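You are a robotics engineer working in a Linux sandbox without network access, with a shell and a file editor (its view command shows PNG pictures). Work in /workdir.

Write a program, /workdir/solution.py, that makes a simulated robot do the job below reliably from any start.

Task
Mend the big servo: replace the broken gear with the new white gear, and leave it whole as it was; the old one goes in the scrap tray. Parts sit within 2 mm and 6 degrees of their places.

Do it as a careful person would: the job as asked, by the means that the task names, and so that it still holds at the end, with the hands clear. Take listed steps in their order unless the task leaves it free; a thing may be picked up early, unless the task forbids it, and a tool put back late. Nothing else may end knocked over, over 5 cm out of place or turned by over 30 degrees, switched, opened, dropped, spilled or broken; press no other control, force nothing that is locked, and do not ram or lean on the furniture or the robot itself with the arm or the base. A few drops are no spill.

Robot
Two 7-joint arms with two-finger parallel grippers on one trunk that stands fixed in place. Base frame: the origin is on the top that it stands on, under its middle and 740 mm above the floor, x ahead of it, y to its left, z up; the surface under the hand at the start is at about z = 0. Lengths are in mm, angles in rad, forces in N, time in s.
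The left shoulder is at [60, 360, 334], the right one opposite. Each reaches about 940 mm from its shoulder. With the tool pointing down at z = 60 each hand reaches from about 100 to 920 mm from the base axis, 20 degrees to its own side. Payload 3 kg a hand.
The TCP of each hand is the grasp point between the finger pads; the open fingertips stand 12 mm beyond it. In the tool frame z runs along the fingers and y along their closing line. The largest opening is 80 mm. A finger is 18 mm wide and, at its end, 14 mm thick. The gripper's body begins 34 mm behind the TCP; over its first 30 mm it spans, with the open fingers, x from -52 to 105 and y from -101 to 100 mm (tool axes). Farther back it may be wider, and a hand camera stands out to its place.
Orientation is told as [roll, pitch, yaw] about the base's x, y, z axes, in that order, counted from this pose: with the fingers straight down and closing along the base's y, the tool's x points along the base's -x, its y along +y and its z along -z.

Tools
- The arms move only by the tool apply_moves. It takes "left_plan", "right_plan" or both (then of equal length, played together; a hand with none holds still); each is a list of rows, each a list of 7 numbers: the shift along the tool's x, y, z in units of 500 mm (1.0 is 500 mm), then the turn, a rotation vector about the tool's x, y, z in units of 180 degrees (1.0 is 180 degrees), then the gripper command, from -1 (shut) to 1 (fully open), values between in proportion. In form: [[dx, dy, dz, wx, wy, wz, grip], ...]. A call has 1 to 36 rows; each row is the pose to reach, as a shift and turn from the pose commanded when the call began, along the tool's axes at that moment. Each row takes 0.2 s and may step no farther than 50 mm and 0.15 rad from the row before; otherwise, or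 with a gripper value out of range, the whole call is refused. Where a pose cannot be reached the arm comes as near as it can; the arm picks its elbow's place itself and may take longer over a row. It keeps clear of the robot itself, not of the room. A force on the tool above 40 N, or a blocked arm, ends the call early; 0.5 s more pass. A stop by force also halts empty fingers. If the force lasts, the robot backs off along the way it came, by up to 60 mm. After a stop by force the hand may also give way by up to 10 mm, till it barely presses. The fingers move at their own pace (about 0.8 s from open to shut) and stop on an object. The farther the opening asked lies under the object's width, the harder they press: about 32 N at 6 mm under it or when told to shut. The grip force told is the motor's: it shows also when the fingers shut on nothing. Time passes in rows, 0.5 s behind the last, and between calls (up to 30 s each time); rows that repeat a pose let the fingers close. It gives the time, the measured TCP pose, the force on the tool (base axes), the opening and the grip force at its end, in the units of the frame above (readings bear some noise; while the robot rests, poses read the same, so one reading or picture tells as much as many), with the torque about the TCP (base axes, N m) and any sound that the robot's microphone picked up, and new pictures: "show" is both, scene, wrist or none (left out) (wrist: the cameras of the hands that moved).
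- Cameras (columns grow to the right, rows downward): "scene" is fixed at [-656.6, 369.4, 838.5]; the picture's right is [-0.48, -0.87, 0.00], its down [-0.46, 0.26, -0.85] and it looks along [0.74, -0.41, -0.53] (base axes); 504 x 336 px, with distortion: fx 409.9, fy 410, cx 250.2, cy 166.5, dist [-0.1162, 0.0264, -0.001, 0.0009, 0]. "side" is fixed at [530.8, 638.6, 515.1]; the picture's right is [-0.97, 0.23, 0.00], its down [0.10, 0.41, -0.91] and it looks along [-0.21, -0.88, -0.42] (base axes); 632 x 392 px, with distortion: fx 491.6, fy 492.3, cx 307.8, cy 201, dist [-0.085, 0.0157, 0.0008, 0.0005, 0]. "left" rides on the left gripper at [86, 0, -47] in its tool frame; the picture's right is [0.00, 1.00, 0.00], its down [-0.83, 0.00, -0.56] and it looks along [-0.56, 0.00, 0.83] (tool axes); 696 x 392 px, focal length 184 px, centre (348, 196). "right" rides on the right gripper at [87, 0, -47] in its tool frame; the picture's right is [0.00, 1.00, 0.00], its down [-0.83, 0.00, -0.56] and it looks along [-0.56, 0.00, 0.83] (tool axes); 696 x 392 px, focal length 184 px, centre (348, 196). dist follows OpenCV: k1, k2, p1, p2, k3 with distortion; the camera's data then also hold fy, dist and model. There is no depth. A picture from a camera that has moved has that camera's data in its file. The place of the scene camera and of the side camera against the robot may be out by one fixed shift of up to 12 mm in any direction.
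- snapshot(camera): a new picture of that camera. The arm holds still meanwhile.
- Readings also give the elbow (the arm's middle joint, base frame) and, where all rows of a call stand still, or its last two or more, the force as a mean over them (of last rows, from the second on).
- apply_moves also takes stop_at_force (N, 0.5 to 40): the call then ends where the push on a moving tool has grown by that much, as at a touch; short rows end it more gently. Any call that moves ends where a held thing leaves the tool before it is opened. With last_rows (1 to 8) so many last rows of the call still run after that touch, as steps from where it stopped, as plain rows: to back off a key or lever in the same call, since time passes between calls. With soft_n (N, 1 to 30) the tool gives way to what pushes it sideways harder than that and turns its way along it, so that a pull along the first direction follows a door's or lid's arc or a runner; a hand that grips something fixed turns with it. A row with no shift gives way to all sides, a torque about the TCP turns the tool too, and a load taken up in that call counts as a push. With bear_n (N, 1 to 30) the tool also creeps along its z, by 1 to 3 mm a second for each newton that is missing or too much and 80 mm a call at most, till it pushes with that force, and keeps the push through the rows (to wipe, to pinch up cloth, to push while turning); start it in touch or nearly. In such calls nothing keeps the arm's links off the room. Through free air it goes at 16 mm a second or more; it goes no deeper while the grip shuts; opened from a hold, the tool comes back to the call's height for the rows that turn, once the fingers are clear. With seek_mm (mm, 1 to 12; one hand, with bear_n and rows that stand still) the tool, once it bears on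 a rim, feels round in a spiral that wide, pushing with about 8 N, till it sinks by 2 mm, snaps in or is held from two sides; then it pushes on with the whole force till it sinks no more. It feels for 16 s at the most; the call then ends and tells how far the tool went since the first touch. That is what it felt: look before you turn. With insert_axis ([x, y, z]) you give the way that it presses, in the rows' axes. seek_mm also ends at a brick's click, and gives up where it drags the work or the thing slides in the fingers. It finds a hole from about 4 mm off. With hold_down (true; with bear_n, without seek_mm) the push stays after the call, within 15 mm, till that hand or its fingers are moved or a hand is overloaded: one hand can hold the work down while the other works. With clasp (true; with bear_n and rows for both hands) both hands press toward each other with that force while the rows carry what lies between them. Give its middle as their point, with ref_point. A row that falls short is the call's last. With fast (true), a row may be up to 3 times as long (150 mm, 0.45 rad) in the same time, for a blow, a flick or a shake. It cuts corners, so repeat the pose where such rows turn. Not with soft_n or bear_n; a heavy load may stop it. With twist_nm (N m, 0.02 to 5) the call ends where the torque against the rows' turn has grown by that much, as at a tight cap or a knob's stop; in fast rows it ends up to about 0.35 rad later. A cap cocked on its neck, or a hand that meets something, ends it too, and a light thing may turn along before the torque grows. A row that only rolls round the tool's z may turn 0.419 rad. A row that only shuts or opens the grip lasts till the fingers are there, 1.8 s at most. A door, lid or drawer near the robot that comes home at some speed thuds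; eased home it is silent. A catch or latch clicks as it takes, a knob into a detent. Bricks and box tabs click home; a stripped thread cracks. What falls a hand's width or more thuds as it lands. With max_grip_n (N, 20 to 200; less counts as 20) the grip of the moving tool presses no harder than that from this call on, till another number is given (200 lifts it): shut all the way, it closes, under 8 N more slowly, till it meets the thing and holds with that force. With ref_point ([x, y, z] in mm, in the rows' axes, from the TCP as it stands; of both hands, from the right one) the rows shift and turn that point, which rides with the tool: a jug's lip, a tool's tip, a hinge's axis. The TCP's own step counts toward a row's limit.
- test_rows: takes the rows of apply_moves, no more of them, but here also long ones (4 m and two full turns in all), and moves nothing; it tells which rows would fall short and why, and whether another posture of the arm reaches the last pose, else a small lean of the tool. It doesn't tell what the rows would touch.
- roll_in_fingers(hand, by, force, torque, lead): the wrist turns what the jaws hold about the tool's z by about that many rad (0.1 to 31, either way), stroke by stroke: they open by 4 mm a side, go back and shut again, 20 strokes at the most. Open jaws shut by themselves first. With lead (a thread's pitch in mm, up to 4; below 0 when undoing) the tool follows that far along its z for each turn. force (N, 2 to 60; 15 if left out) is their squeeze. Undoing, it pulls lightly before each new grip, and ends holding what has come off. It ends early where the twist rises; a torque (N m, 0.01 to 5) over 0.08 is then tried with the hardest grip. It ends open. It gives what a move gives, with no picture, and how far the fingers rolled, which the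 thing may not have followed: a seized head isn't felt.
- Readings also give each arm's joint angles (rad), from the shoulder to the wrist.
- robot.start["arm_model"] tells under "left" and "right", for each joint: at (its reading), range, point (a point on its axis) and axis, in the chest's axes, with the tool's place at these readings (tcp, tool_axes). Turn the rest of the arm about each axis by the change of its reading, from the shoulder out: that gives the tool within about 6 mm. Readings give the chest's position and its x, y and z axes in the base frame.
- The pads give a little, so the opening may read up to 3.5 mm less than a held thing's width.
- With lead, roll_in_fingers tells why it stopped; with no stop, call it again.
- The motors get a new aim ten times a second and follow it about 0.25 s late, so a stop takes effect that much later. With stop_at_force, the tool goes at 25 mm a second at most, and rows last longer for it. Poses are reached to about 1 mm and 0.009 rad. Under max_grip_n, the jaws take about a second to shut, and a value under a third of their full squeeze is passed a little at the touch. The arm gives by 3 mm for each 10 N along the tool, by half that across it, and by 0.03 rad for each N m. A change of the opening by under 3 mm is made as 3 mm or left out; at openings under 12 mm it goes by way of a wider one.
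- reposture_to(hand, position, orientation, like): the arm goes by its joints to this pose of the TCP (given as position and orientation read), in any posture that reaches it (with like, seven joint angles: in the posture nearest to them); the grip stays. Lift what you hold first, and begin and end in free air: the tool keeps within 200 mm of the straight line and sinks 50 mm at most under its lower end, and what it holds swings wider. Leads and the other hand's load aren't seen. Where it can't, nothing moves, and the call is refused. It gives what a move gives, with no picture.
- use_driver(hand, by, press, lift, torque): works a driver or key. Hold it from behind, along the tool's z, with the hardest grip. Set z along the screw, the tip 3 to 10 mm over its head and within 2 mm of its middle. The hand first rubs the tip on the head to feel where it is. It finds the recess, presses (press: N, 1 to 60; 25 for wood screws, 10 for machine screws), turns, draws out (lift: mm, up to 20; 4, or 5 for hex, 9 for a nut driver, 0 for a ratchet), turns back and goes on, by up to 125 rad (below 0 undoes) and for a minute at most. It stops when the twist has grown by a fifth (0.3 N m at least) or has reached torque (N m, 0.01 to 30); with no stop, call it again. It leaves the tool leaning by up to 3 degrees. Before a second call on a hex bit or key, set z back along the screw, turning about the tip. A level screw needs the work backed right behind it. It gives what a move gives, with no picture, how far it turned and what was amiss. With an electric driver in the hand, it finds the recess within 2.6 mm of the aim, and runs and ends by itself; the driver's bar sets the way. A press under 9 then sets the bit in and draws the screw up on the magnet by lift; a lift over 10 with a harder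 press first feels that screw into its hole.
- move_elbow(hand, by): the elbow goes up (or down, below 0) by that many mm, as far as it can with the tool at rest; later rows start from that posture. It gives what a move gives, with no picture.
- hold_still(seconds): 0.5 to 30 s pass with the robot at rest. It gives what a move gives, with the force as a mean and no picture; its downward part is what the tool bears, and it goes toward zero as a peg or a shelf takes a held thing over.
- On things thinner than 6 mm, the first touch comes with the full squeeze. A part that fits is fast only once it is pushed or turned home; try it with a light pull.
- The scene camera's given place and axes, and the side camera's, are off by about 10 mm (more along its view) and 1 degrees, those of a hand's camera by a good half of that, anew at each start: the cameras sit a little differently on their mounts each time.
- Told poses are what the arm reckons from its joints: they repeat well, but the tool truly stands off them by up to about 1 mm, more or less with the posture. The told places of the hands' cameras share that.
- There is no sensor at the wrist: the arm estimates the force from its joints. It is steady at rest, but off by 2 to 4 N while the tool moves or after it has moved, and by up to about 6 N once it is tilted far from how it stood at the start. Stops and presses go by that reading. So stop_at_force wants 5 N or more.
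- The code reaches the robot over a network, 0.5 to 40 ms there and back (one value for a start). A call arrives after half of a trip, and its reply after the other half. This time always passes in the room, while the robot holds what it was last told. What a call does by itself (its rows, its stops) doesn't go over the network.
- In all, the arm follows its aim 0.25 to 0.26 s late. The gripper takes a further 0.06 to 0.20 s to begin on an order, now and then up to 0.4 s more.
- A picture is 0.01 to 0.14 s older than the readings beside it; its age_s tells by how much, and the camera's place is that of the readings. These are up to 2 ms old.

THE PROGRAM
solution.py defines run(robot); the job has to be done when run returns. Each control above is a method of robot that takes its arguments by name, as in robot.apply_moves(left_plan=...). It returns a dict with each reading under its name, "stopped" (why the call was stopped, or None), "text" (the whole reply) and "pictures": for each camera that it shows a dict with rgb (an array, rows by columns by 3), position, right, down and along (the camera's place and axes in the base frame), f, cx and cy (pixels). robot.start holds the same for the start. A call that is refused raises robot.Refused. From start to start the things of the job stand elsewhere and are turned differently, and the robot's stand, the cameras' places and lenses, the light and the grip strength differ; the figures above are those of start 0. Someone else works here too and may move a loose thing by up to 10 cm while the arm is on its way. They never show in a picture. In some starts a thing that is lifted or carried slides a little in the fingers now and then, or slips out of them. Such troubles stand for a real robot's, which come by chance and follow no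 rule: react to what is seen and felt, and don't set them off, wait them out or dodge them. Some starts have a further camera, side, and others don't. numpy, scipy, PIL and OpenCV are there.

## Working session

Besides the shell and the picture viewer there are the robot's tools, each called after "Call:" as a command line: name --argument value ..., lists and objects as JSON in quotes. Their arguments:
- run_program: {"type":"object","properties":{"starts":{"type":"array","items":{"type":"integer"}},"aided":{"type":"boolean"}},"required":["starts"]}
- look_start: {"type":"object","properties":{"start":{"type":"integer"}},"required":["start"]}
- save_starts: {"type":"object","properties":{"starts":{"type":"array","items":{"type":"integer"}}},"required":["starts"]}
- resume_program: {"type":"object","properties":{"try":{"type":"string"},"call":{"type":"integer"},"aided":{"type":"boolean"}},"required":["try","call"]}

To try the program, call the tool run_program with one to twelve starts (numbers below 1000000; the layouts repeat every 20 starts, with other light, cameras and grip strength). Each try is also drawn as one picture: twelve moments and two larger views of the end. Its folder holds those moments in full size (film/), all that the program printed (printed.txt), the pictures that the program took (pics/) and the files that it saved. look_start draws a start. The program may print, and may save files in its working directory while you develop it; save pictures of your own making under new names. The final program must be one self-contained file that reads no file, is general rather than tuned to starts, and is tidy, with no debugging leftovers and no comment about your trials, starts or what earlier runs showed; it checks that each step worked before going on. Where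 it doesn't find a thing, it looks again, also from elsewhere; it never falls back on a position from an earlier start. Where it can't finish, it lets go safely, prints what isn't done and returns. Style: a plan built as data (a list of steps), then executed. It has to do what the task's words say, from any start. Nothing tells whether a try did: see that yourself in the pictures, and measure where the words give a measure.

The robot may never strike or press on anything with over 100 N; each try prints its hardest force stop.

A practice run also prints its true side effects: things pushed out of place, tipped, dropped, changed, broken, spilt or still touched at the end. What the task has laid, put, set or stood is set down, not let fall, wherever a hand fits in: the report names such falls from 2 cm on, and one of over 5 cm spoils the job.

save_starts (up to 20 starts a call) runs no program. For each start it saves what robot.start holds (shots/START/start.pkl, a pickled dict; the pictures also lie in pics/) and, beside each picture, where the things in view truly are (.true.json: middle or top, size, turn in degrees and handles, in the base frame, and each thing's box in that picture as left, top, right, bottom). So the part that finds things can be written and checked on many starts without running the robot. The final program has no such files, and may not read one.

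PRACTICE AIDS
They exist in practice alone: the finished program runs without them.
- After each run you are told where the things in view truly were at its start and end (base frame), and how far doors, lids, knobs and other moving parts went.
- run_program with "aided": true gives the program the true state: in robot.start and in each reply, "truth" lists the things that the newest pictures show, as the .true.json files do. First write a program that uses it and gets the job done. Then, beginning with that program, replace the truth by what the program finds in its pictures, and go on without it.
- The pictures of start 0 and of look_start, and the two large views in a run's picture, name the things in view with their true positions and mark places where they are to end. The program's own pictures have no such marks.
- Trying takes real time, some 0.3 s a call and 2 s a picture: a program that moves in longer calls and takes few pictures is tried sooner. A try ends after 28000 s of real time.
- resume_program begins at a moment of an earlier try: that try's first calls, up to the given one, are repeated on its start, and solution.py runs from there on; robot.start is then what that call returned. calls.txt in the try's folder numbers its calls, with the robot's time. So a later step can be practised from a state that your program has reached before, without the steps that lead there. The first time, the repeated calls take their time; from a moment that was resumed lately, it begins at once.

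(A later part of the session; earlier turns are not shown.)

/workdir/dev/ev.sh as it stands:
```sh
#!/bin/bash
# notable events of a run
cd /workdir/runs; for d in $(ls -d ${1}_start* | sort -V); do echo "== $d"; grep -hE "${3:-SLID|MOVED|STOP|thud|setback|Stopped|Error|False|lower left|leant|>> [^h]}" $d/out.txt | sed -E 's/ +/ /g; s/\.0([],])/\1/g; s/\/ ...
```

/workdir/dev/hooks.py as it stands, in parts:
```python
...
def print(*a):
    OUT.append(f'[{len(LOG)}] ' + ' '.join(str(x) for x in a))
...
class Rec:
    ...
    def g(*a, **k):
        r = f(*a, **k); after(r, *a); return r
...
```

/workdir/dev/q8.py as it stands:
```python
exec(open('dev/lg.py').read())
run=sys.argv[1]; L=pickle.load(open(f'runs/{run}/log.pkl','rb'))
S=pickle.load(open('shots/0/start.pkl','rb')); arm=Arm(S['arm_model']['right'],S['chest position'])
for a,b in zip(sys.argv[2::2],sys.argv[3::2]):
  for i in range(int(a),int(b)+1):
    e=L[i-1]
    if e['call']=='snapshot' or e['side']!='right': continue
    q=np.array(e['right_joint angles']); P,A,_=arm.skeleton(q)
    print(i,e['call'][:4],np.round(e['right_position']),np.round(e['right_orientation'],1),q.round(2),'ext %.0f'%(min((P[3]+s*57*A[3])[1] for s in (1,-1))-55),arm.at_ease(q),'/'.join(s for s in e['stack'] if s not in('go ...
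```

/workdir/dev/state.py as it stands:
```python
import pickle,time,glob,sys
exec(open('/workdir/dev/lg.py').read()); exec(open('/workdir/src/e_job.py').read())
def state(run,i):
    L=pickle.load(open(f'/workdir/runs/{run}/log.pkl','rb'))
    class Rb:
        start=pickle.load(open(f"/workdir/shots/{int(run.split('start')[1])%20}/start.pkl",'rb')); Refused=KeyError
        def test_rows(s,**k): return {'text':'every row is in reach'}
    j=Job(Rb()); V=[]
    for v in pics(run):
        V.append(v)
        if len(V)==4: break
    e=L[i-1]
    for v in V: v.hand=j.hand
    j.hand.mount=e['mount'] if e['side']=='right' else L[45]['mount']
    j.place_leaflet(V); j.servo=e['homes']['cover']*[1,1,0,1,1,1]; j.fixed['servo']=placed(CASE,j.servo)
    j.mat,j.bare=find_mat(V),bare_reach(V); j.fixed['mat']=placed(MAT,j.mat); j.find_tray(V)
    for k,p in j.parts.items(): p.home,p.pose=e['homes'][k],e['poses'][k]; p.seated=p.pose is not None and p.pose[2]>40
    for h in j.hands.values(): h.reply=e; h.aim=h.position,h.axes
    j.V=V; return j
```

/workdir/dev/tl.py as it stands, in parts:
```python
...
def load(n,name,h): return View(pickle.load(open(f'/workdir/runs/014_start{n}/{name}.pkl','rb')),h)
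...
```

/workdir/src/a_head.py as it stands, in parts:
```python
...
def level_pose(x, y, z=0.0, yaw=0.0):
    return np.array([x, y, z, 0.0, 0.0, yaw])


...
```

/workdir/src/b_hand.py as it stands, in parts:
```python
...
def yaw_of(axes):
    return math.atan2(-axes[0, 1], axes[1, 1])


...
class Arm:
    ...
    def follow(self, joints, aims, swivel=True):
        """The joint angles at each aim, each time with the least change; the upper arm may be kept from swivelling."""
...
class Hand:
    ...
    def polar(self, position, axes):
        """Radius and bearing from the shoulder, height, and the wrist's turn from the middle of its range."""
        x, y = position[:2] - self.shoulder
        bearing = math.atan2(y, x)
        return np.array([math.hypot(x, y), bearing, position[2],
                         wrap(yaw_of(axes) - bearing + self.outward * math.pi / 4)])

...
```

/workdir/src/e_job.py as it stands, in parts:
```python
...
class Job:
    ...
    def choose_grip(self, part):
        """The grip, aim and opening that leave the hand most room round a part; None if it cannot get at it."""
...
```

Call:
run_program --starts '[100,101,102,103,104,105,106,108,110,111,114,119]' --aided true

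```text
start 100: the program ran to its end; ended at 539 s after 557 calls; force stops 0; side effects: none; picture: runs/025_start100/film.png
truly, at the start (base frame, mm): white gear middle [265.0, 83.0, 11.0], turned -77.0 degrees; gear cover middle [253.0, -50.0, 63.0], turned -90.0 degrees; servo disc middle [253.0, -67.0, 84.0], turned -90.0 degrees; scrap tray top [108.0, -111.0, 4.0], turned 113.0 degrees; servo leaflet middle [563.0, -43.0, 133.0], turned -73.0 degrees
truly, at the end (base frame, mm): white gear middle [253.0, -67.0, 58.0], turned -25.0 degrees; gear cover middle [253.0, -50.0, 63.0], turned -90.0 degrees; servo disc middle [253.0, -67.0, 84.0], turned -92.0 degrees; broken gear middle [108.0, -111.0, 9.0], turned 154.0 degrees; scrap tray top [108.0, -111.0, 4.0], turned 113.0 degrees; number six rib middle [487.0, 383.0, 18.0], turned -180.0 degrees; number three rib middle [454.0, 376.0, 18.0], turned -180.0 degrees
calls 432 cpu 10 setbacks 0 | [432] The servo is mended.

start 101: the program ran to its end; ended at 509 s after 526 calls; force stops 0; side effects: none; picture: runs/025_start101/film.png
truly, at the start (base frame, mm): white gear middle [263.0, 184.0, 11.0], turned -80.0 degrees; gear cover middle [253.0, 50.0, 63.0], turned -90.0 degrees; servo disc middle [253.0, 33.0, 84.0], turned -90.0 degrees; scrap tray top [257.0, -77.0, 4.0], turned 177.0 degrees; servo leaflet middle [539.0, 26.0, 133.0], turned -98.0 degrees; number six rib middle [487.0, 483.0, 18.0], turned -180.0 degrees; number three rib middle [454.0, 476.0, 18.0], turned -180.0 degrees; number eight rib middle [421.0, 487.0, 18.0], turned -180.0 degrees; number one rib middle [388.0, 472.0, 18.0], turned -180.0 degrees; number five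 rib middle [355.0, 481.0, 18.0], turned -180.0 degrees; number nine rib middle [322.0, 490.0, 18.0], turned -180.0 degrees; number two rib middle [289.0, 474.0, 18.0], turned -180.0 degrees; scrap tray middle [257.0, -77.0, 10.0], turned 177.0 degrees
truly, at the end (base frame, mm): white gear middle [253.0, 33.0, 58.0], turned -20.0 degrees; gear cover middle [253.0, 50.0, 63.0], turned -90.0 degrees; servo disc middle [253.0, 33.0, 84.0], turned -90.0 degrees; broken gear middle [256.0, -77.0, 9.0], turned -93.0 degrees; scrap tray top [257.0, -77.0, 4.0], turned 177.0 degrees
calls 425 cpu 8 setbacks 0 | [425] The servo is mended.

start 102: the program ran to its end; ended at 543 s after 560 calls; force stops 0; side effects: none; picture: runs/025_start102/film.png
truly, at the start (base frame, mm): white gear middle [196.0, 133.0, 16.0], turned -105.0 degrees; gear cover middle [203.0, 0.0, 63.0], turned -90.0 degrees; servo disc middle [203.0, -17.0, 84.0], turned -90.0 degrees; scrap tray top [296.0, 29.0, 4.0], turned -60.0 degrees; servo leaflet middle [520.0, -20.0, 133.0], turned -75.0 degrees; number six rib middle [437.0, 433.0, 18.0], turned -180.0 degrees; number three rib middle [404.0, 426.0, 18.0], turned 180.0 degrees; number eight rib middle [371.0, 437.0, 18.0], turned -180.0 degrees; number one rib middle [338.0, 421.0, 18.0], turned 180.0 degrees; scrap tray middle [296.0, 29.0, 10.0], turned -60.0 degrees
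truly, at the end (base frame, mm): white gear middle [203.0, -17.0, 58.0], turned -106.0 degrees; gear cover middle [203.0, 0.0, 63.0], turned -90.0 degrees; servo disc middle [203.0, -17.0, 84.0], turned -90.0 degrees; broken gear middle [304.0, 33.0, 9.0], turned 30.0 degrees; scrap tray top [296.0, 29.0, 4.0], turned -61.0 degrees
calls 451 cpu 8 setbacks 0 | [451] The servo is mended.

start 103: the program ran to its end; ended at 584 s after 575 calls; force stops 0; side effects: none; picture: runs/025_start103/film.png
truly, at the start (base frame, mm): white gear middle [258.0, 193.0, 11.0], turned -97.0 degrees; gear cover middle [253.0, 50.0, 63.0], turned -90.0 degrees; servo disc middle [253.0, 33.0, 84.0], turned -90.0 degrees; scrap tray top [229.0, -176.0, 4.0], turned -102.0 degrees; servo leaflet middle [535.0, 104.0, 133.0], turned -81.0 degrees; number six rib middle [487.0, 483.0, 18.0], turned -180.0 degrees; number three rib middle [454.0, 476.0, 18.0], turned 180.0 degrees; number eight rib middle [421.0, 487.0, 18.0], turned -180.0 degrees; number one rib middle [388.0, 471.0, 18.0], turned 180.0 degrees; number five rib middle [355.0, 480.0, 18.0], turned -180.0 degrees
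truly, at the end (base frame, mm): white gear middle [253.0, 33.0, 58.0], turned -35.0 degrees; gear cover middle [253.0, 50.0, 63.0], turned -90.0 degrees; servo disc middle [253.0, 33.0, 84.0], turned -90.0 degrees; broken gear middle [229.0, -176.0, 9.0], turned 168.0 degrees; scrap tray top [229.0, -176.0, 4.0], turned -102.0 degrees
calls 459 cpu 10 setbacks 2 | [459] The servo is mended.

start 104: the program ran to its end; ended at 695 s after 688 calls; force stops 0; side effects: none; picture: runs/025_start104/film.png
truly, at the start (base frame, mm): white gear middle [265.0, 225.0, 11.0], turned -60.0 degrees; gear cover middle [253.0, 50.0, 63.0], turned -90.0 degrees; servo disc middle [253.0, 33.0, 84.0], turned -90.0 degrees; scrap tray top [313.0, -121.0, 4.0], turned -91.0 degrees; servo leaflet middle [544.0, 106.0, 133.0], turned -105.0 degrees; number six rib middle [487.0, 483.0, 18.0], turned -180.0 degrees; number three rib middle [454.0, 476.0, 18.0], turned 180.0 degrees; number eight rib middle [421.0, 487.0, 18.0], turned -180.0 degrees; number one rib middle [388.0, 471.0, 18.0], turned 180.0 degrees; number five rib middle [355.0, 480.0, 18.0], turned -180.0 degrees; number nine rib middle [322.0, 489.0, 18.0], turned -180.0 degrees; scrap tray middle [313.0, -121.0, 10.0], turned -91.0 degrees; number two rib middle [289.0, 474.0, 18.0], turned -180.0 degrees; number seven rib middle [256.0, 485.0, 18.0], turned -180.0 degrees; number four rib middle [223.0, 478.0, 18.0], turned -180.0 degrees
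truly, at the end (base frame, mm): white gear middle [253.0, 33.0, 58.0], turned -27.0 degrees; gear cover middle [253.0, 50.0, 63.0], turned -90.0 degrees; servo disc middle [253.0, 33.0, 84.0], turned -90.0 degrees; broken gear middle [313.0, -122.0, 9.0], turned 180.0 degrees; scrap tray top [313.0, -121.0, 4.0], turned -91.0 degrees; servo leaflet middle [544.0, 106.0, 133.0], turned -105.0 degrees
calls 556 cpu 11 setbacks 2 | [556] The servo is mended.

start 105: the program ran to its end; ended at 520 s after 524 calls; force stops 0; side effects: none; picture: runs/025_start105/film.png
truly, at the start (base frame, mm): white gear middle [228.0, 162.0, 11.0], turned -97.0 degrees; gear cover middle [253.0, 0.0, 63.0], turned -90.0 degrees; servo disc middle [253.0, -17.0, 84.0], turned -90.0 degrees; scrap tray top [173.0, -209.0, 4.0], turned -80.0 degrees; servo leaflet middle [531.0, -56.0, 133.0], turned -104.0 degrees; scrap tray middle [173.0, -209.0, 10.0], turned -80.0 degrees; number six rib middle [487.0, 433.0, 18.0], turned -180.0 degrees; number three rib middle [454.0, 426.0, 18.0], turned 180.0 degrees
truly, at the end (base frame, mm): white gear middle [253.0, -17.0, 58.0], turned -97.0 degrees; gear cover middle [253.0, 0.0, 63.0], turned -90.0 degrees; servo disc middle [253.0, -17.0, 84.0], turned -90.0 degrees; broken gear middle [180.0, -207.0, 9.0], turned -170.0 degrees; scrap tray top [173.0, -209.0, 4.0], turned -80.0 degrees; number six rib middle [487.0, 433.0, 18.0], turned -180.0 degrees
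calls 419 cpu 8 setbacks 0 | [419] The servo is mended.

start 106: the program ran to its end; ended at 512 s after 528 calls; force stops 0; side effects: none; picture: runs/025_start106/film.png
truly, at the start (base frame, mm): white gear middle [257.0, 199.0, 11.0], turned -99.0 degrees; gear cover middle [253.0, 50.0, 63.0], turned -90.0 degrees; servo disc middle [253.0, 33.0, 84.0], turned -90.0 degrees; scrap tray top [273.0, -93.0, 4.0], turned -106.0 degrees; servo leaflet middle [518.0, -78.0, 133.0], turned -71.0 degrees; number six rib middle [487.0, 483.0, 18.0], turned -180.0 degrees; number three rib middle [454.0, 476.0, 18.0], turned 180.0 degrees; number eight rib middle [421.0, 487.0, 18.0], turned -180.0 degrees; number one rib middle [388.0, 471.0, 18.0], turned 180.0 degrees; number five rib middle [355.0, 480.0, 18.0], turned -180.0 degrees
truly, at the end (base frame, mm): white gear middle [253.0, 33.0, 58.0], turned -31.0 degrees; gear cover middle [253.0, 50.0, 63.0], turned -90.0 degrees; servo disc middle [253.0, 33.0, 84.0], turned -90.0 degrees; broken gear middle [272.0, -93.0, 9.0], turned -48.0 degrees; scrap tray top [273.0, -93.0, 4.0], turned -106.0 degrees
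calls 427 cpu 8 setbacks 0 | [427] The servo is mended.

start 108: the program ran to its end; ended at 566 s after 615 calls; force stops 0; side effects: none; picture: runs/025_start108/film.png
truly, at the start (base frame, mm): white gear middle [217.0, 238.0, 15.0], turned -92.0 degrees; gear cover middle [253.0, 50.0, 63.0], turned -90.0 degrees; servo disc middle [253.0, 33.0, 84.0], turned -90.0 degrees; scrap tray top [268.0, -113.0, 4.0], turned -163.0 degrees; servo leaflet middle [556.0, -49.0, 133.0], turned -87.0 degrees; number six rib middle [487.0, 483.0, 18.0], turned -180.0 degrees; number three rib middle [454.0, 476.0, 18.0], turned 180.0 degrees; number eight rib middle [421.0, 487.0, 18.0], turned -180.0 degrees; number one rib middle [388.0, 471.0, 18.0], turned 180.0 degrees; number five rib middle [355.0, 480.0, 18.0], turned -180.0 degrees
truly, at the end (base frame, mm): white gear middle [253.0, 33.0, 58.0], turned -32.0 degrees; gear cover middle [253.0, 50.0, 63.0], turned -90.0 degrees; servo disc middle [253.0, 33.0, 84.0], turned -90.0 degrees; broken gear middle [269.0, -114.0, 9.0], turned -74.0 degrees; scrap tray top [268.0, -113.0, 4.0], turned -163.0 degrees
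calls 478 cpu 10 setbacks 0 | [478] The servo is mended.

start 110: the program ran to its end; ended at 559 s after 578 calls; force stops 0; side effects: none; picture: runs/025_start110/film.png
truly, at the start (base frame, mm): white gear middle [183.0, 217.0, 11.0], turned -105.0 degrees; gear cover middle [203.0, 50.0, 63.0], turned -90.0 degrees; servo disc middle [203.0, 33.0, 84.0], turned -90.0 degrees; scrap tray top [310.0, -43.0, 4.0], turned -68.0 degrees; servo leaflet middle [507.0, -69.0, 133.0], turned -96.0 degrees; number six rib middle [437.0, 483.0, 18.0], turned -180.0 degrees; number three rib middle [404.0, 476.0, 18.0], turned 180.0 degrees; number eight rib middle [371.0, 487.0, 18.0], turned -180.0 degrees; number one rib middle [338.0, 471.0, 18.0], turned 180.0 degrees; number five rib middle [305.0, 480.0, 18.0], turned -180.0 degrees; number nine rib middle [272.0, 489.0, 18.0], turned -180.0 degrees; number two rib middle [239.0, 474.0, 18.0], turned -180.0 degrees
truly, at the end (base frame, mm): white gear middle [203.0, 33.0, 58.0], turned -106.0 degrees; gear cover middle [203.0, 50.0, 63.0], turned -90.0 degrees; servo disc middle [203.0, 33.0, 84.0], turned -90.0 degrees; broken gear middle [317.0, -40.0, 9.0], turned -158.0 degrees; scrap tray top [310.0, -43.0, 4.0], turned -68.0 degrees
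calls 466 cpu 8 setbacks 1 | [466] The servo is mended.

start 111: the program ran to its end; ended at 494 s after 535 calls; force stops 0; side effects: none; picture: runs/025_start111/film.png
truly, at the start (base frame, mm): white gear middle [254.0, 210.0, 11.0], turned -113.0 degrees; gear cover middle [253.0, 50.0, 63.0], turned -90.0 degrees; servo disc middle [253.0, 33.0, 84.0], turned -90.0 degrees; scrap tray top [317.0, -134.0, 4.0], turned -78.0 degrees; servo leaflet middle [519.0, -68.0, 133.0], turned -101.0 degrees; scrap tray middle [317.0, -134.0, 10.0], turned -78.0 degrees; number six rib middle [487.0, 483.0, 18.0], turned -180.0 degrees; number three rib middle [454.0, 476.0, 18.0], turned 180.0 degrees; number eight rib middle [421.0, 487.0, 18.0], turned -180.0 degrees; number one rib middle [388.0, 471.0, 18.0], turned 180.0 degrees; number five rib middle [355.0, 480.0, 18.0], turned -180.0 degrees; number nine rib middle [322.0, 489.0, 18.0], turned -180.0 degrees
truly, at the end (base frame, mm): white gear middle [253.0, 33.0, 58.0], turned -116.0 degrees; gear cover middle [253.0, 50.0, 63.0], turned -90.0 degrees; servo disc middle [253.0, 33.0, 84.0], turned -90.0 degrees; broken gear middle [318.0, -136.0, 9.0], turned -168.0 degrees; scrap tray top [317.0, -134.0, 4.0], turned -78.0 degrees
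calls 427 cpu 9 setbacks 0 | [427] The servo is mended.

start 114: the program ran to its end; ended at 621 s after 635 calls; force stops 0; side effects: none; picture: runs/025_start114/film.png
truly, at the start (base frame, mm): white gear middle [267.0, 232.0, 11.0], turned -102.0 degrees; gear cover middle [253.0, 50.0, 63.0], turned -90.0 degrees; servo disc middle [253.0, 33.0, 84.0], turned -90.0 degrees; scrap tray top [256.0, -114.0, 4.0], turned -64.0 degrees; servo leaflet middle [509.0, 36.0, 133.0], turned -96.0 degrees; scrap tray middle [256.0, -114.0, 10.0], turned -64.0 degrees; number three rib middle [454.0, 476.0, 18.0], turned 180.0 degrees; number six rib middle [487.0, 483.0, 18.0], turned -180.0 degrees; number one rib middle [388.0, 471.0, 18.0], turned 180.0 degrees; number eight rib middle [421.0, 487.0, 18.0], turned -180.0 degrees; number five rib middle [355.0, 480.0, 18.0], turned -180.0 degrees
truly, at the end (base frame, mm): white gear middle [253.0, 33.0, 58.0], turned -42.0 degrees; gear cover middle [253.0, 50.0, 63.0], turned -90.0 degrees; servo disc middle [253.0, 33.0, 84.0], turned -90.0 degrees; broken gear middle [257.0, -114.0, 9.0], turned 26.0 degrees; scrap tray top [256.0, -114.0, 4.0], turned -64.0 degrees
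calls 505 cpu 11 setbacks 0 | [505] The servo is mended.

start 119: the program ran to its end; ended at 513 s after 540 calls; force stops 0; side effects: none; picture: runs/025_start119/film.png
truly, at the start (base frame, mm): white gear middle [259.0, 215.0, 11.0], turned -116.0 degrees; gear cover middle [253.0, 50.0, 63.0], turned -90.0 degrees; servo disc middle [253.0, 33.0, 84.0], turned -90.0 degrees; scrap tray top [293.0, -140.0, 4.0], turned -88.0 degrees; servo leaflet middle [526.0, -80.0, 133.0], turned -77.0 degrees; number six rib middle [487.0, 483.0, 18.0], turned -180.0 degrees; number three rib middle [454.0, 476.0, 18.0], turned 180.0 degrees; scrap tray middle [293.0, -140.0, 10.0], turned -88.0 degrees
truly, at the end (base frame, mm): white gear middle [253.0, 33.0, 58.0], turned -116.0 degrees; gear cover middle [253.0, 50.0, 63.0], turned -90.0 degrees; servo disc middle [253.0, 33.0, 84.0], turned -90.0 degrees; broken gear middle [293.0, -141.0, 9.0], turned 2.0 degrees; scrap tray top [293.0, -140.0, 4.0], turned -88.0 degrees
calls 427 cpu 8 setbacks 0 | [427] The servo is mended.
```

```bash
cd /workdir; dev/ev.sh 025 14
```

```text
== 025_start100
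[47] inspect white gear False guess (54.9 273.3 8.0 | 0 0 90.1) true (265 83 6 | 0 -77)
== 025_start101
[260] SLID brass gear [ 0.1 0.3 12.8 0. ] -> [ 0.4 -0.3 12.6 2. ] tilt 6 tcp [252.7, 52.4, 78.6] w 10.4 put_on/feel_on/lower
[262] lower left 3.1 [252.7 52.5 78.4] [2.3 3.3 1.1]
[325] SLID gear cover [-0.6 -0. 9.9 0. ] -> [-0.7 -0.2 11.5 0. ] tilt 0 tcp [252.8, 49.2, 114.5] w 31.4 put_on/feel_on/settle
[348] lower left 1.5 [252.8 49.8 75.2] [ 0.9 1.2 -1.3]
== 025_start102
[208] SLID white gear [ 2.5 -0.3 4.7 8. ] -> [ 2.8 -0.9 4.3 6.3] tilt 19 tcp [280.1, 320.8, 13.3] w 24.2 put_on/fetch/set_down/lower
[209] lower left 0.6 [279.4 319.8 13.5] [ 1.2 -0.3 1. ]
== 025_start103
[137] STOP stopped in row 4 (right hand): the held thing left the tool [500.8, -260.3, 26.4] take_off/set_down
[137] setback: the brass gear slipped from the fingers
[270] SLID brass gear [-1.9 0.7 12.2 0. ] -> [-0.1 -0. 12.3 0. ] tilt 0 tcp [253, 51.9, 102.3] w 10.4 put_on
[309] setback: the fingers missed the output gear
== 025_start104
[136] >> heard: thud
[136] STOP stopped in row 9 (right hand): the held thing left the tool [371.9, -85.6, 178] take_off/set_down
[136] setback: the brass gear slipped from the fingers
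[143] inspect brass gear False guess (371.8 -85.5 0.0 | 0 0 90.1) true (354 -56 0 | 0 -97)
[207] STOP stopped in row 3 (right hand): the held thing left the tool [420.2, -280.1, 31.4] take_off/set_down
[207] SLID brass gear [ 0.3 0.9 11.4 0. ] -> [-4.1 7.2 26.4 0. ] tilt 0 tcp [420.2, -280.1, 31.4] w 0.0 take_off/set_down
[207] setback: the brass gear slipped from the fingers
[431] SLID gear cover [-0.1 0.6 9.5 0. ] -> [ 1.3 0.4 12.9 0. ] tilt 0 tcp [311.4, 11.3, 101.9] w 31.3 put_on
[458] lower left 3.0 [252.8 50.4 76.2] [0.7 3.3 2.4]
[486] lower left 3.0 [252.9 50.9 76.2] [0.7 1.3 0. ]
== 025_start105
== 025_start106
== 025_start108
[39] inspect white gear False guess (212.8 241.0 0.0 | 0 0 90.2) true (217 238 6 | 25 -92)
[207] SLID white gear [ 2.4 -0.5 6.3 8.3] -> [ 2. -0.5 5.4 5. ] tilt 15 tcp [139.6, 140.5, 13.4] w 24.4 put_on/fetch/set_down/lower
[209] lower left 0.2 [139.6 139.8 12.9] [0.5 0.2 2.7]
[378] MOVED output gear [252, 33, 74] -> [252, 33, 75] tilt 8 tcp [254.5, 49.8, 90.7] put_on/feel_on/lower
[378] MOVED ball bearing [253, 33, 71] -> [252, 33, 71] tilt 8 tcp [254.5, 49.8, 90.7] put_on/feel_on/lower
[380] lower left 17.4 [254.5 49.9 90.6] [-0.4 -1.1 2.1]
[381] MOVED output gear [252, 33, 75] -> [253, 33, 74] tilt 0 tcp [254.4, 49.4, 114.5] put_on/feel_on
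[381] MOVED ball bearing [252, 33, 71] -> [253, 33, 70] tilt 0 tcp [254.4, 49.4, 114.5] put_on/feel_on
== 025_start110
[407] sits disc False true (203 33 79 | 0 -96)
[407] setback: the disc does not sit in its place
== 025_start111
[181] MOVED white gear [254, 210, 11] -> [285, 214, 11] tilt 0 tcp [250, 256.6, 61.7] put_on/fetch/locate/inspect/look_down
[185] inspect white gear False guess (254.6 210.1 5.5 | 0 0 90.0) true (285 214 6 | 0 -114)
== 025_start114
[86] SLID gear cover [-0.1 -0.3 9.2 0. ] -> [ 0.1 -0.5 12.5 0. ] tilt 0 tcp [119.5, 140.1, 48.5] w 31.4 take_off/set_down
[92] lower left 2.9 [119.4 139.7 26.7] [1.9 1.4 1.5]
[305] SLID output gear [-7.6 -0.2 16. 0. ] -> [-7.8 0.5 19.8 2.3] tilt 7 tcp [475.6, -225.5, 277.2] w 6.0 put_on/fetch/set_down
[310] SLID output gear [-7.8 0.5 19.8 2.3] -> [-7.3 -0. 19.3 0. ] tilt 0 tcp [500.9, -320, 32.6] w 5.9 put_on/fetch/set_down/lower
[312] lower left 4.0 [ 499.9 -320.3 32.6] [3.5 0. 2. ]
[382] SLID gear cover [ 0. -0.4 9.2 0. ] -> [ 0.2 -0.1 11.8 0. ] tilt 0 tcp [252.9, 50.2, 124.8] w 31.4 put_on
[405] lower left 2.5 [252.8 50.2 76. ] [-1.1 0.5 2.3]
[432] lower left 2.5 [252.5 50.3 75.9] [ 1.2 -0.5 4.3]
== 025_start119
```

View /workdir/runs/025_start104/film.png

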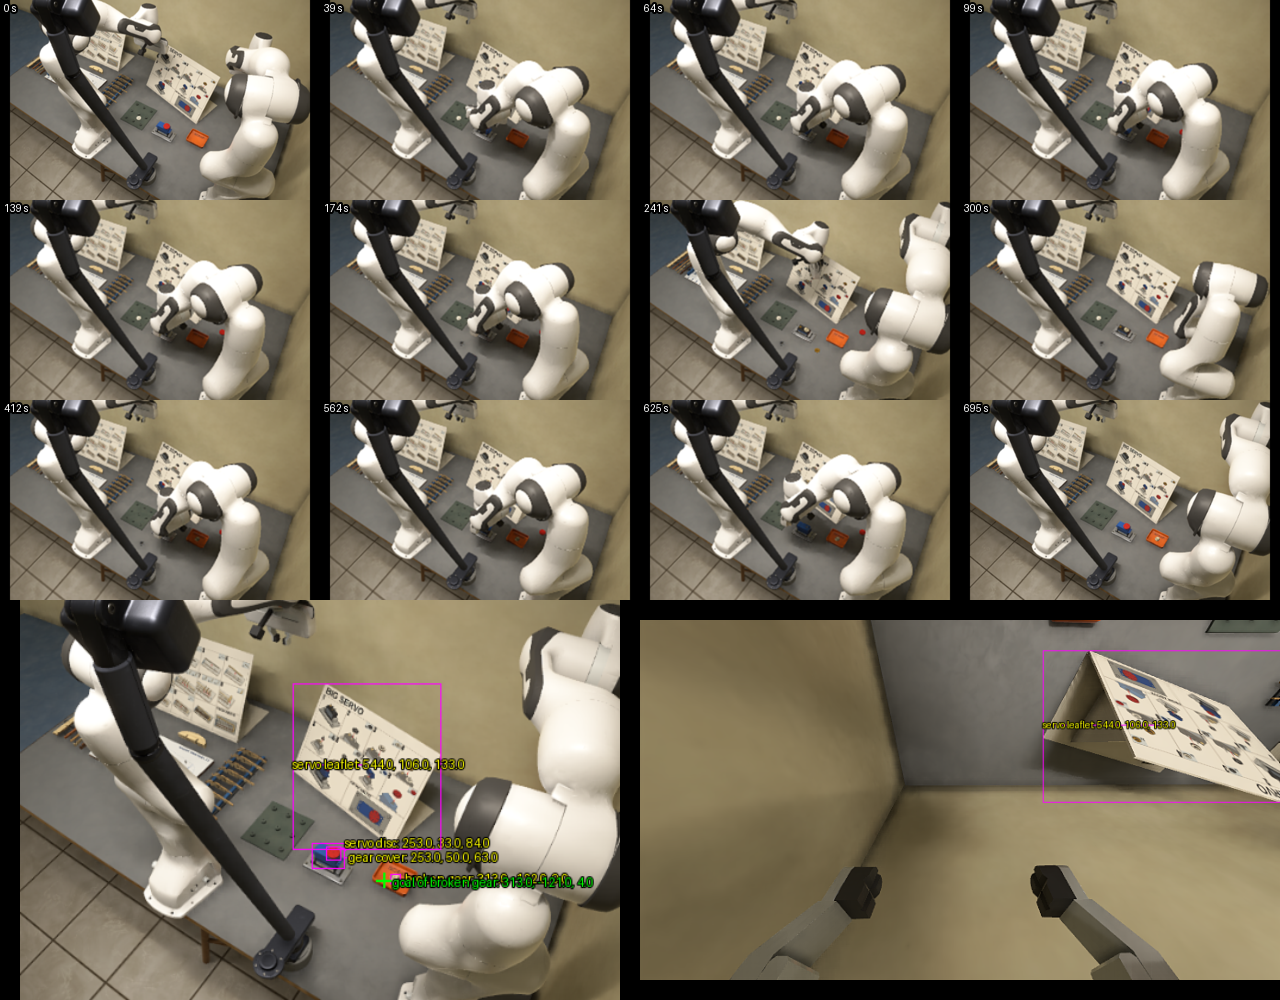

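```bash
cd /workdir; sed -n '/put_on output/,/put_on cover/p' runs/025_start114/out.txt | cut -c1-150 | head -24; grep "let go" runs/025_start114/out.txt | head -4; cat > dev/q12.py <<'E'
import pickle,glob,sys,numpy as np
for d in sorted(glob.glob(f'/workdir/runs/{sys.argv[1]}_start*')):
    L=pickle.load(open(d+'/log.pkl','rb')); H=[]; prev=None
    for e in L:
        if e['load']:
            if prev!=e['load']: H.append([e['load'][:2],0])
            H[-1][1]=max(H[-1][1],e[e['side']+'_position'][2])
        prev=e['load']
    print(d[-3:],' '.join('%s%.0f'%tuple(h) for h in H))
E
python3 dev/q12.py 025
```

```text
[281] put_on output gear
[286]   inspect output gear True (340.2 -39.6 0.6 | 0 0 -1.3) true (340 -40 0 | 0 176)
[286]       test 19 (row 14: joint 7 at its end (1 is at the shoulder)
[286]       test 27 (row 18: joint 2, 7 at its end (1 is at the shoulder)
[286]       test 19 (row 13: joint 7 at its end (1 is at the shoulder)
[286]       test 28 (row 19: joint 7 at its end (1 is at the shoulder)
[286]       test 18 (row 13: joint 7 at its end (1 is at the shoulder)
[286]       test 27 (row 19: joint 7 at its end (1 is at the shoulder)
[286]       test 20 (row 14: joint 7 at its end (1 is at the shoulder)
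[286]       test 28 (row 18: joint 2, 7 at its end (1 is at the shoulder)
[286]       test 18 (row 14: joint 7 at its end (1 is at the shoulder)
[286]       test 26 (row 18: joint 2, 7 at its end (1 is at the shoulder)
[286]       test 21 (row 14: joint 7 at its end (1 is at the shoulder)
[286]       test 29 (row 18: joint 2, 7 at its end (1 is at the shoulder)
[286]       test 21 (row 13: joint 7 at its end (1 is at the shoulder)
[286]       test 30 (row 19: joint 2, 7 at its end (1 is at the shoulder)
[286]       test 20 (row 15: joint 7 at its end (1 is at the shoulder)
[286]       test 20 (row 15: joint 2, 7 at its end (1 is at the shoulder)
[286]       test 29 (row 20: joint 2, 7 at its end (1 is at the shoulder)
[286]       test 21 (row 14: joint 2, 7 at its end (1 is at the shoulder)
[286]       test 30 (row 20: joint 2, 7 at its end (1 is at the shoulder)
[304]   took output gear right w 8.6 [-13.    0.   25.4]
[305]    SLID output gear [-7.6 -0.2 16.   0. ] -> [-7.8  0.5 19.8  2.3] tilt 7 tcp [475.6, -225.5, 277.2] w 6.0 put_on/fetch/set_down/go/travel/play
[310]    SLID output gear [-7.8  0.5 19.8  2.3] -> [-7.3 -0.  19.3  0. ] tilt 0 tcp [500.9, -320.0, 32.6] w 5.9 put_on/fetch/set_down/lower/rise/move/
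[67]   let go (419.9 -279.7 0.0 | 0 0 90.2)
[94]   let go (119.4 123.0 2.8 | 0 0 90.1)
[120]   let go (339.8 -40.3 0.4 | 0 0 -1.3)
[147]   let go (479.7 -299.7 0.2 | 0 0 90.2)
100 di110 co120 ou106 br98 br97 wh103 br102 ou111 co125 di115
101 di214 co120 ou106 br98 br97 wh103 br103 ou111 co125 di127
102 di110 co120 ou105 br98 br98 wh46 wh102 br103 ou111 co125 di116
103 di110 co120 ou105 br161 br43 br97 wh101 br102 ou111 co125 di116
104 di146 co216 ou105 br178 br45 br42 br43 br97 wh103 br103 ou110 co125 di115
105 di110 co120 ou106 br98 br98 wh103 br102 ou110 co125 di116
106 di110 co120 ou106 br98 br98 wh102 br102 ou111 co125 di115
108 di110 co120 ou106 br98 br98 wh150 wh102 br102 ou110 co124 di115
110 di110 co120 ou106 br98 br98 wh102 br103 ou112 co126 di115 di118
111 di110 co121 ou106 br97 br97 wh103 br103 ou110 co125 di115
114 di247 co120 ou106 br249 br97 wh103 br252 ou277 ou250 co125 di167
119 di110 co121 ou105 br98 br98 wh102 br102 ou111 co124 di115
```

```bash
cd /workdir; python3 - <<'E'
exec(open('dev/state.py').read())
np.set_printoptions(precision=2,suppress=True,linewidth=200)
j=state('025_start114',286); p=j.parts['output gear']; h=j.hand
p.pose=level_pose(340.2,-39.6,0.6,math.radians(-1.3))
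print(h.joints,h.position,yaw_of(h.axes),h.polar(*h.aim), j.leaflet)
o=j.way
def way(*g):
    r=o(*g); print('way',g[0][0],round(yaw_of(g[0][1]),2),r and len(r), r and max(a[0][2] for a in r)); 
    if r and way.n<1:
        way.n+=1
        for a,q in zip(r,h.arm.follow(h.joints,r)): print(a[0],round(yaw_of(a[1]),2),q)
    return r
way.n=0; j.way=way
j.choose_grip(p)
E
python3 dev/q8.py 025_start114 281 290
```

```text
[-0.01  0.23  0.61  2.79 -0.65  0.21 -2.93] [ 321.8 -109.7   59. ] -2.127992000010667 [362.2    0.76  59.     2.61] [415.94  55.76   0.     0.     0.    -0.1 ]
way [340.2 -39.6  60.6] -0.02 35 91.0
[ 321.8 -109.7   67. ] -2.13 [-0.06  0.19  0.68  2.8  -0.57  0.22 -2.99]
[ 322.51 -107.66   67.  ] -2.25 [-0.04  0.19  0.67  2.8  -0.54  0.22 -2.88]
[ 323.21 -105.62   67.  ] -2.38 [-0.01  0.18  0.65  2.8  -0.51  0.22 -2.77]
[ 323.9  -103.56   59.  ] -2.51 [ 0.08  0.22  0.55  2.78 -0.58  0.21 -2.59]
[ 324.58 -101.51   59.  ] -2.63 [ 0.11  0.22  0.53  2.77 -0.55  0.21 -2.48]
[325.25 -99.45  67.  ] -2.76 [ 0.1   0.19  0.56  2.78 -0.47  0.22 -2.41]
[325.91 -97.38  67.  ] -2.89 [ 0.13  0.18  0.55  2.78 -0.44  0.22 -2.3 ]
[326.56 -95.31  67.  ] -3.01 [ 0.16  0.18  0.52  2.77 -0.42  0.22 -2.18]
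[327.2  -93.23  67.  ] -3.14 [ 0.19  0.18  0.5   2.77 -0.4   0.23 -2.07]
[327.84 -91.14  67.  ] 3.02 [ 0.22  0.18  0.48  2.76 -0.39  0.23 -1.95]
[328.46 -89.05  67.  ] 2.89 [ 0.25  0.19  0.45  2.76 -0.37  0.23 -1.83]
[329.08 -86.96  67.  ] 2.76 [ 0.28  0.19  0.43  2.75 -0.35  0.23 -1.72]
[329.68 -84.86  67.  ] 2.64 [ 0.31  0.19  0.41  2.75 -0.34  0.23 -1.6 ]
[330.28 -82.75  67.  ] 2.51 [ 0.34  0.19  0.38  2.74 -0.32  0.23 -1.48]
[330.87 -80.64  67.  ] 2.38 [ 0.37  0.19  0.36  2.74 -0.3   0.23 -1.36]
[331.45 -78.53  75.  ] 2.26 [ 0.38  0.17  0.37  2.74 -0.24  0.25 -1.28]
[332.01 -76.41  83.  ] 2.13 [ 0.39  0.14  0.38  2.74 -0.19  0.28 -1.19]
[332.57 -74.28  83.  ] 2.0 [ 0.41  0.14  0.36  2.73 -0.18  0.28 -1.07]
[333.12 -72.15  83.  ] 1.88 [ 0.43  0.14  0.34  2.73 -0.17  0.29 -0.94]
[333.66 -70.01  83.  ] 1.75 [ 0.46  0.14  0.32  2.72 -0.17  0.29 -0.82]
[334.19 -67.87  75.  ] 1.62 [ 0.49  0.17  0.29  2.71 -0.19  0.27 -0.67]
[334.71 -65.73  67.  ] 1.5 [ 0.53  0.2   0.25  2.7  -0.21  0.25 -0.53]
[335.22 -63.58  75.  ] 1.37 [ 0.54  0.18  0.24  2.7  -0.16  0.27 -0.43]
[335.72 -61.42  83.  ] 1.24 [ 0.56  0.16  0.24  2.7  -0.13  0.29 -0.33]
[336.21 -59.26  91.  ] 1.12 [ 0.58  0.13  0.23  2.7  -0.1   0.32 -0.22]
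[336.7  -57.09  91.  ] 0.99 [ 0.59  0.13  0.22  2.69 -0.09  0.32 -0.09]
[337.17 -54.92  91.  ] 0.86 [ 0.61  0.14  0.2   2.68 -0.09  0.33  0.03]
[337.63 -52.75  91.  ] 0.74 [ 0.63  0.14  0.19  2.68 -0.08  0.33  0.16]
[338.08 -50.57  83.  ] 0.61 [ 0.66  0.17  0.16  2.67 -0.09  0.31  0.29]
[338.53 -48.38  67.  ] 0.48 [ 0.69  0.23  0.13  2.66 -0.11  0.26  0.44]
[338.96 -46.2   59.  ] 0.36 [ 0.72  0.26  0.1   2.64 -0.1   0.25  0.56]
[339.38 -44.    59.  ] 0.23 [ 0.75  0.26  0.08  2.64 -0.08  0.25  0.67]
[339.8 -41.8  59. ] 0.1 [ 0.79  0.26  0.05  2.63 -0.05  0.25  0.78]
[340.2 -39.6  60.6] -0.02 [ 0.82  0.26  0.03  2.63 -0.03  0.26  0.89]
[340.2 -39.6  60.6] -0.02 [ 0.82  0.26  0.03  2.63 -0.03  0.26  0.89]
282 appl [288. -38.  83.] [-0.   0.  -2.8] [ 0.22  0.17  0.65  2.73 -0.36  0.3  -2.3 ] ext -377 True n/fetch/locate/inspect/look_down
283 appl [286. -87.  59.] [-0.   0.  -2.1] [ 0.09  0.21  0.63  2.81 -0.66  0.2  -2.81] ext -399 True n/fetch/locate/inspect/look_down
285 appl [ 322. -110.   59.] [-0.   0.  -2.1] [-0.01  0.22  0.61  2.79 -0.65  0.21 -2.93] ext -416 True n/fetch/locate/inspect/look_down
287 appl [337. -59.  58.] [-0.   0.3  2.6] [ 0.87  0.25 -0.05  2.61 -0.99  0.38 -0.81] ext -335 True put_on/fetch/take
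288 appl [341. -40.  63.] [0.  0.4 2.1] [ 0.92  0.31  0.02  2.46 -0.66  0.7  -0.54] ext -308 True put_on/fetch/take
289 appl [341. -40.  63.] [0.  0.4 2.1] [ 0.92  0.31  0.02  2.46 -0.66  0.69 -0.54] ext -308 True put_on/fetch/take/set_jaws
290 appl [341. -41.  42.] [0.  0.4 2.1] [ 0.93  0.37  0.01  2.44 -0.7   0.66 -0.51] ext -296 True put_on/fetch/take
```

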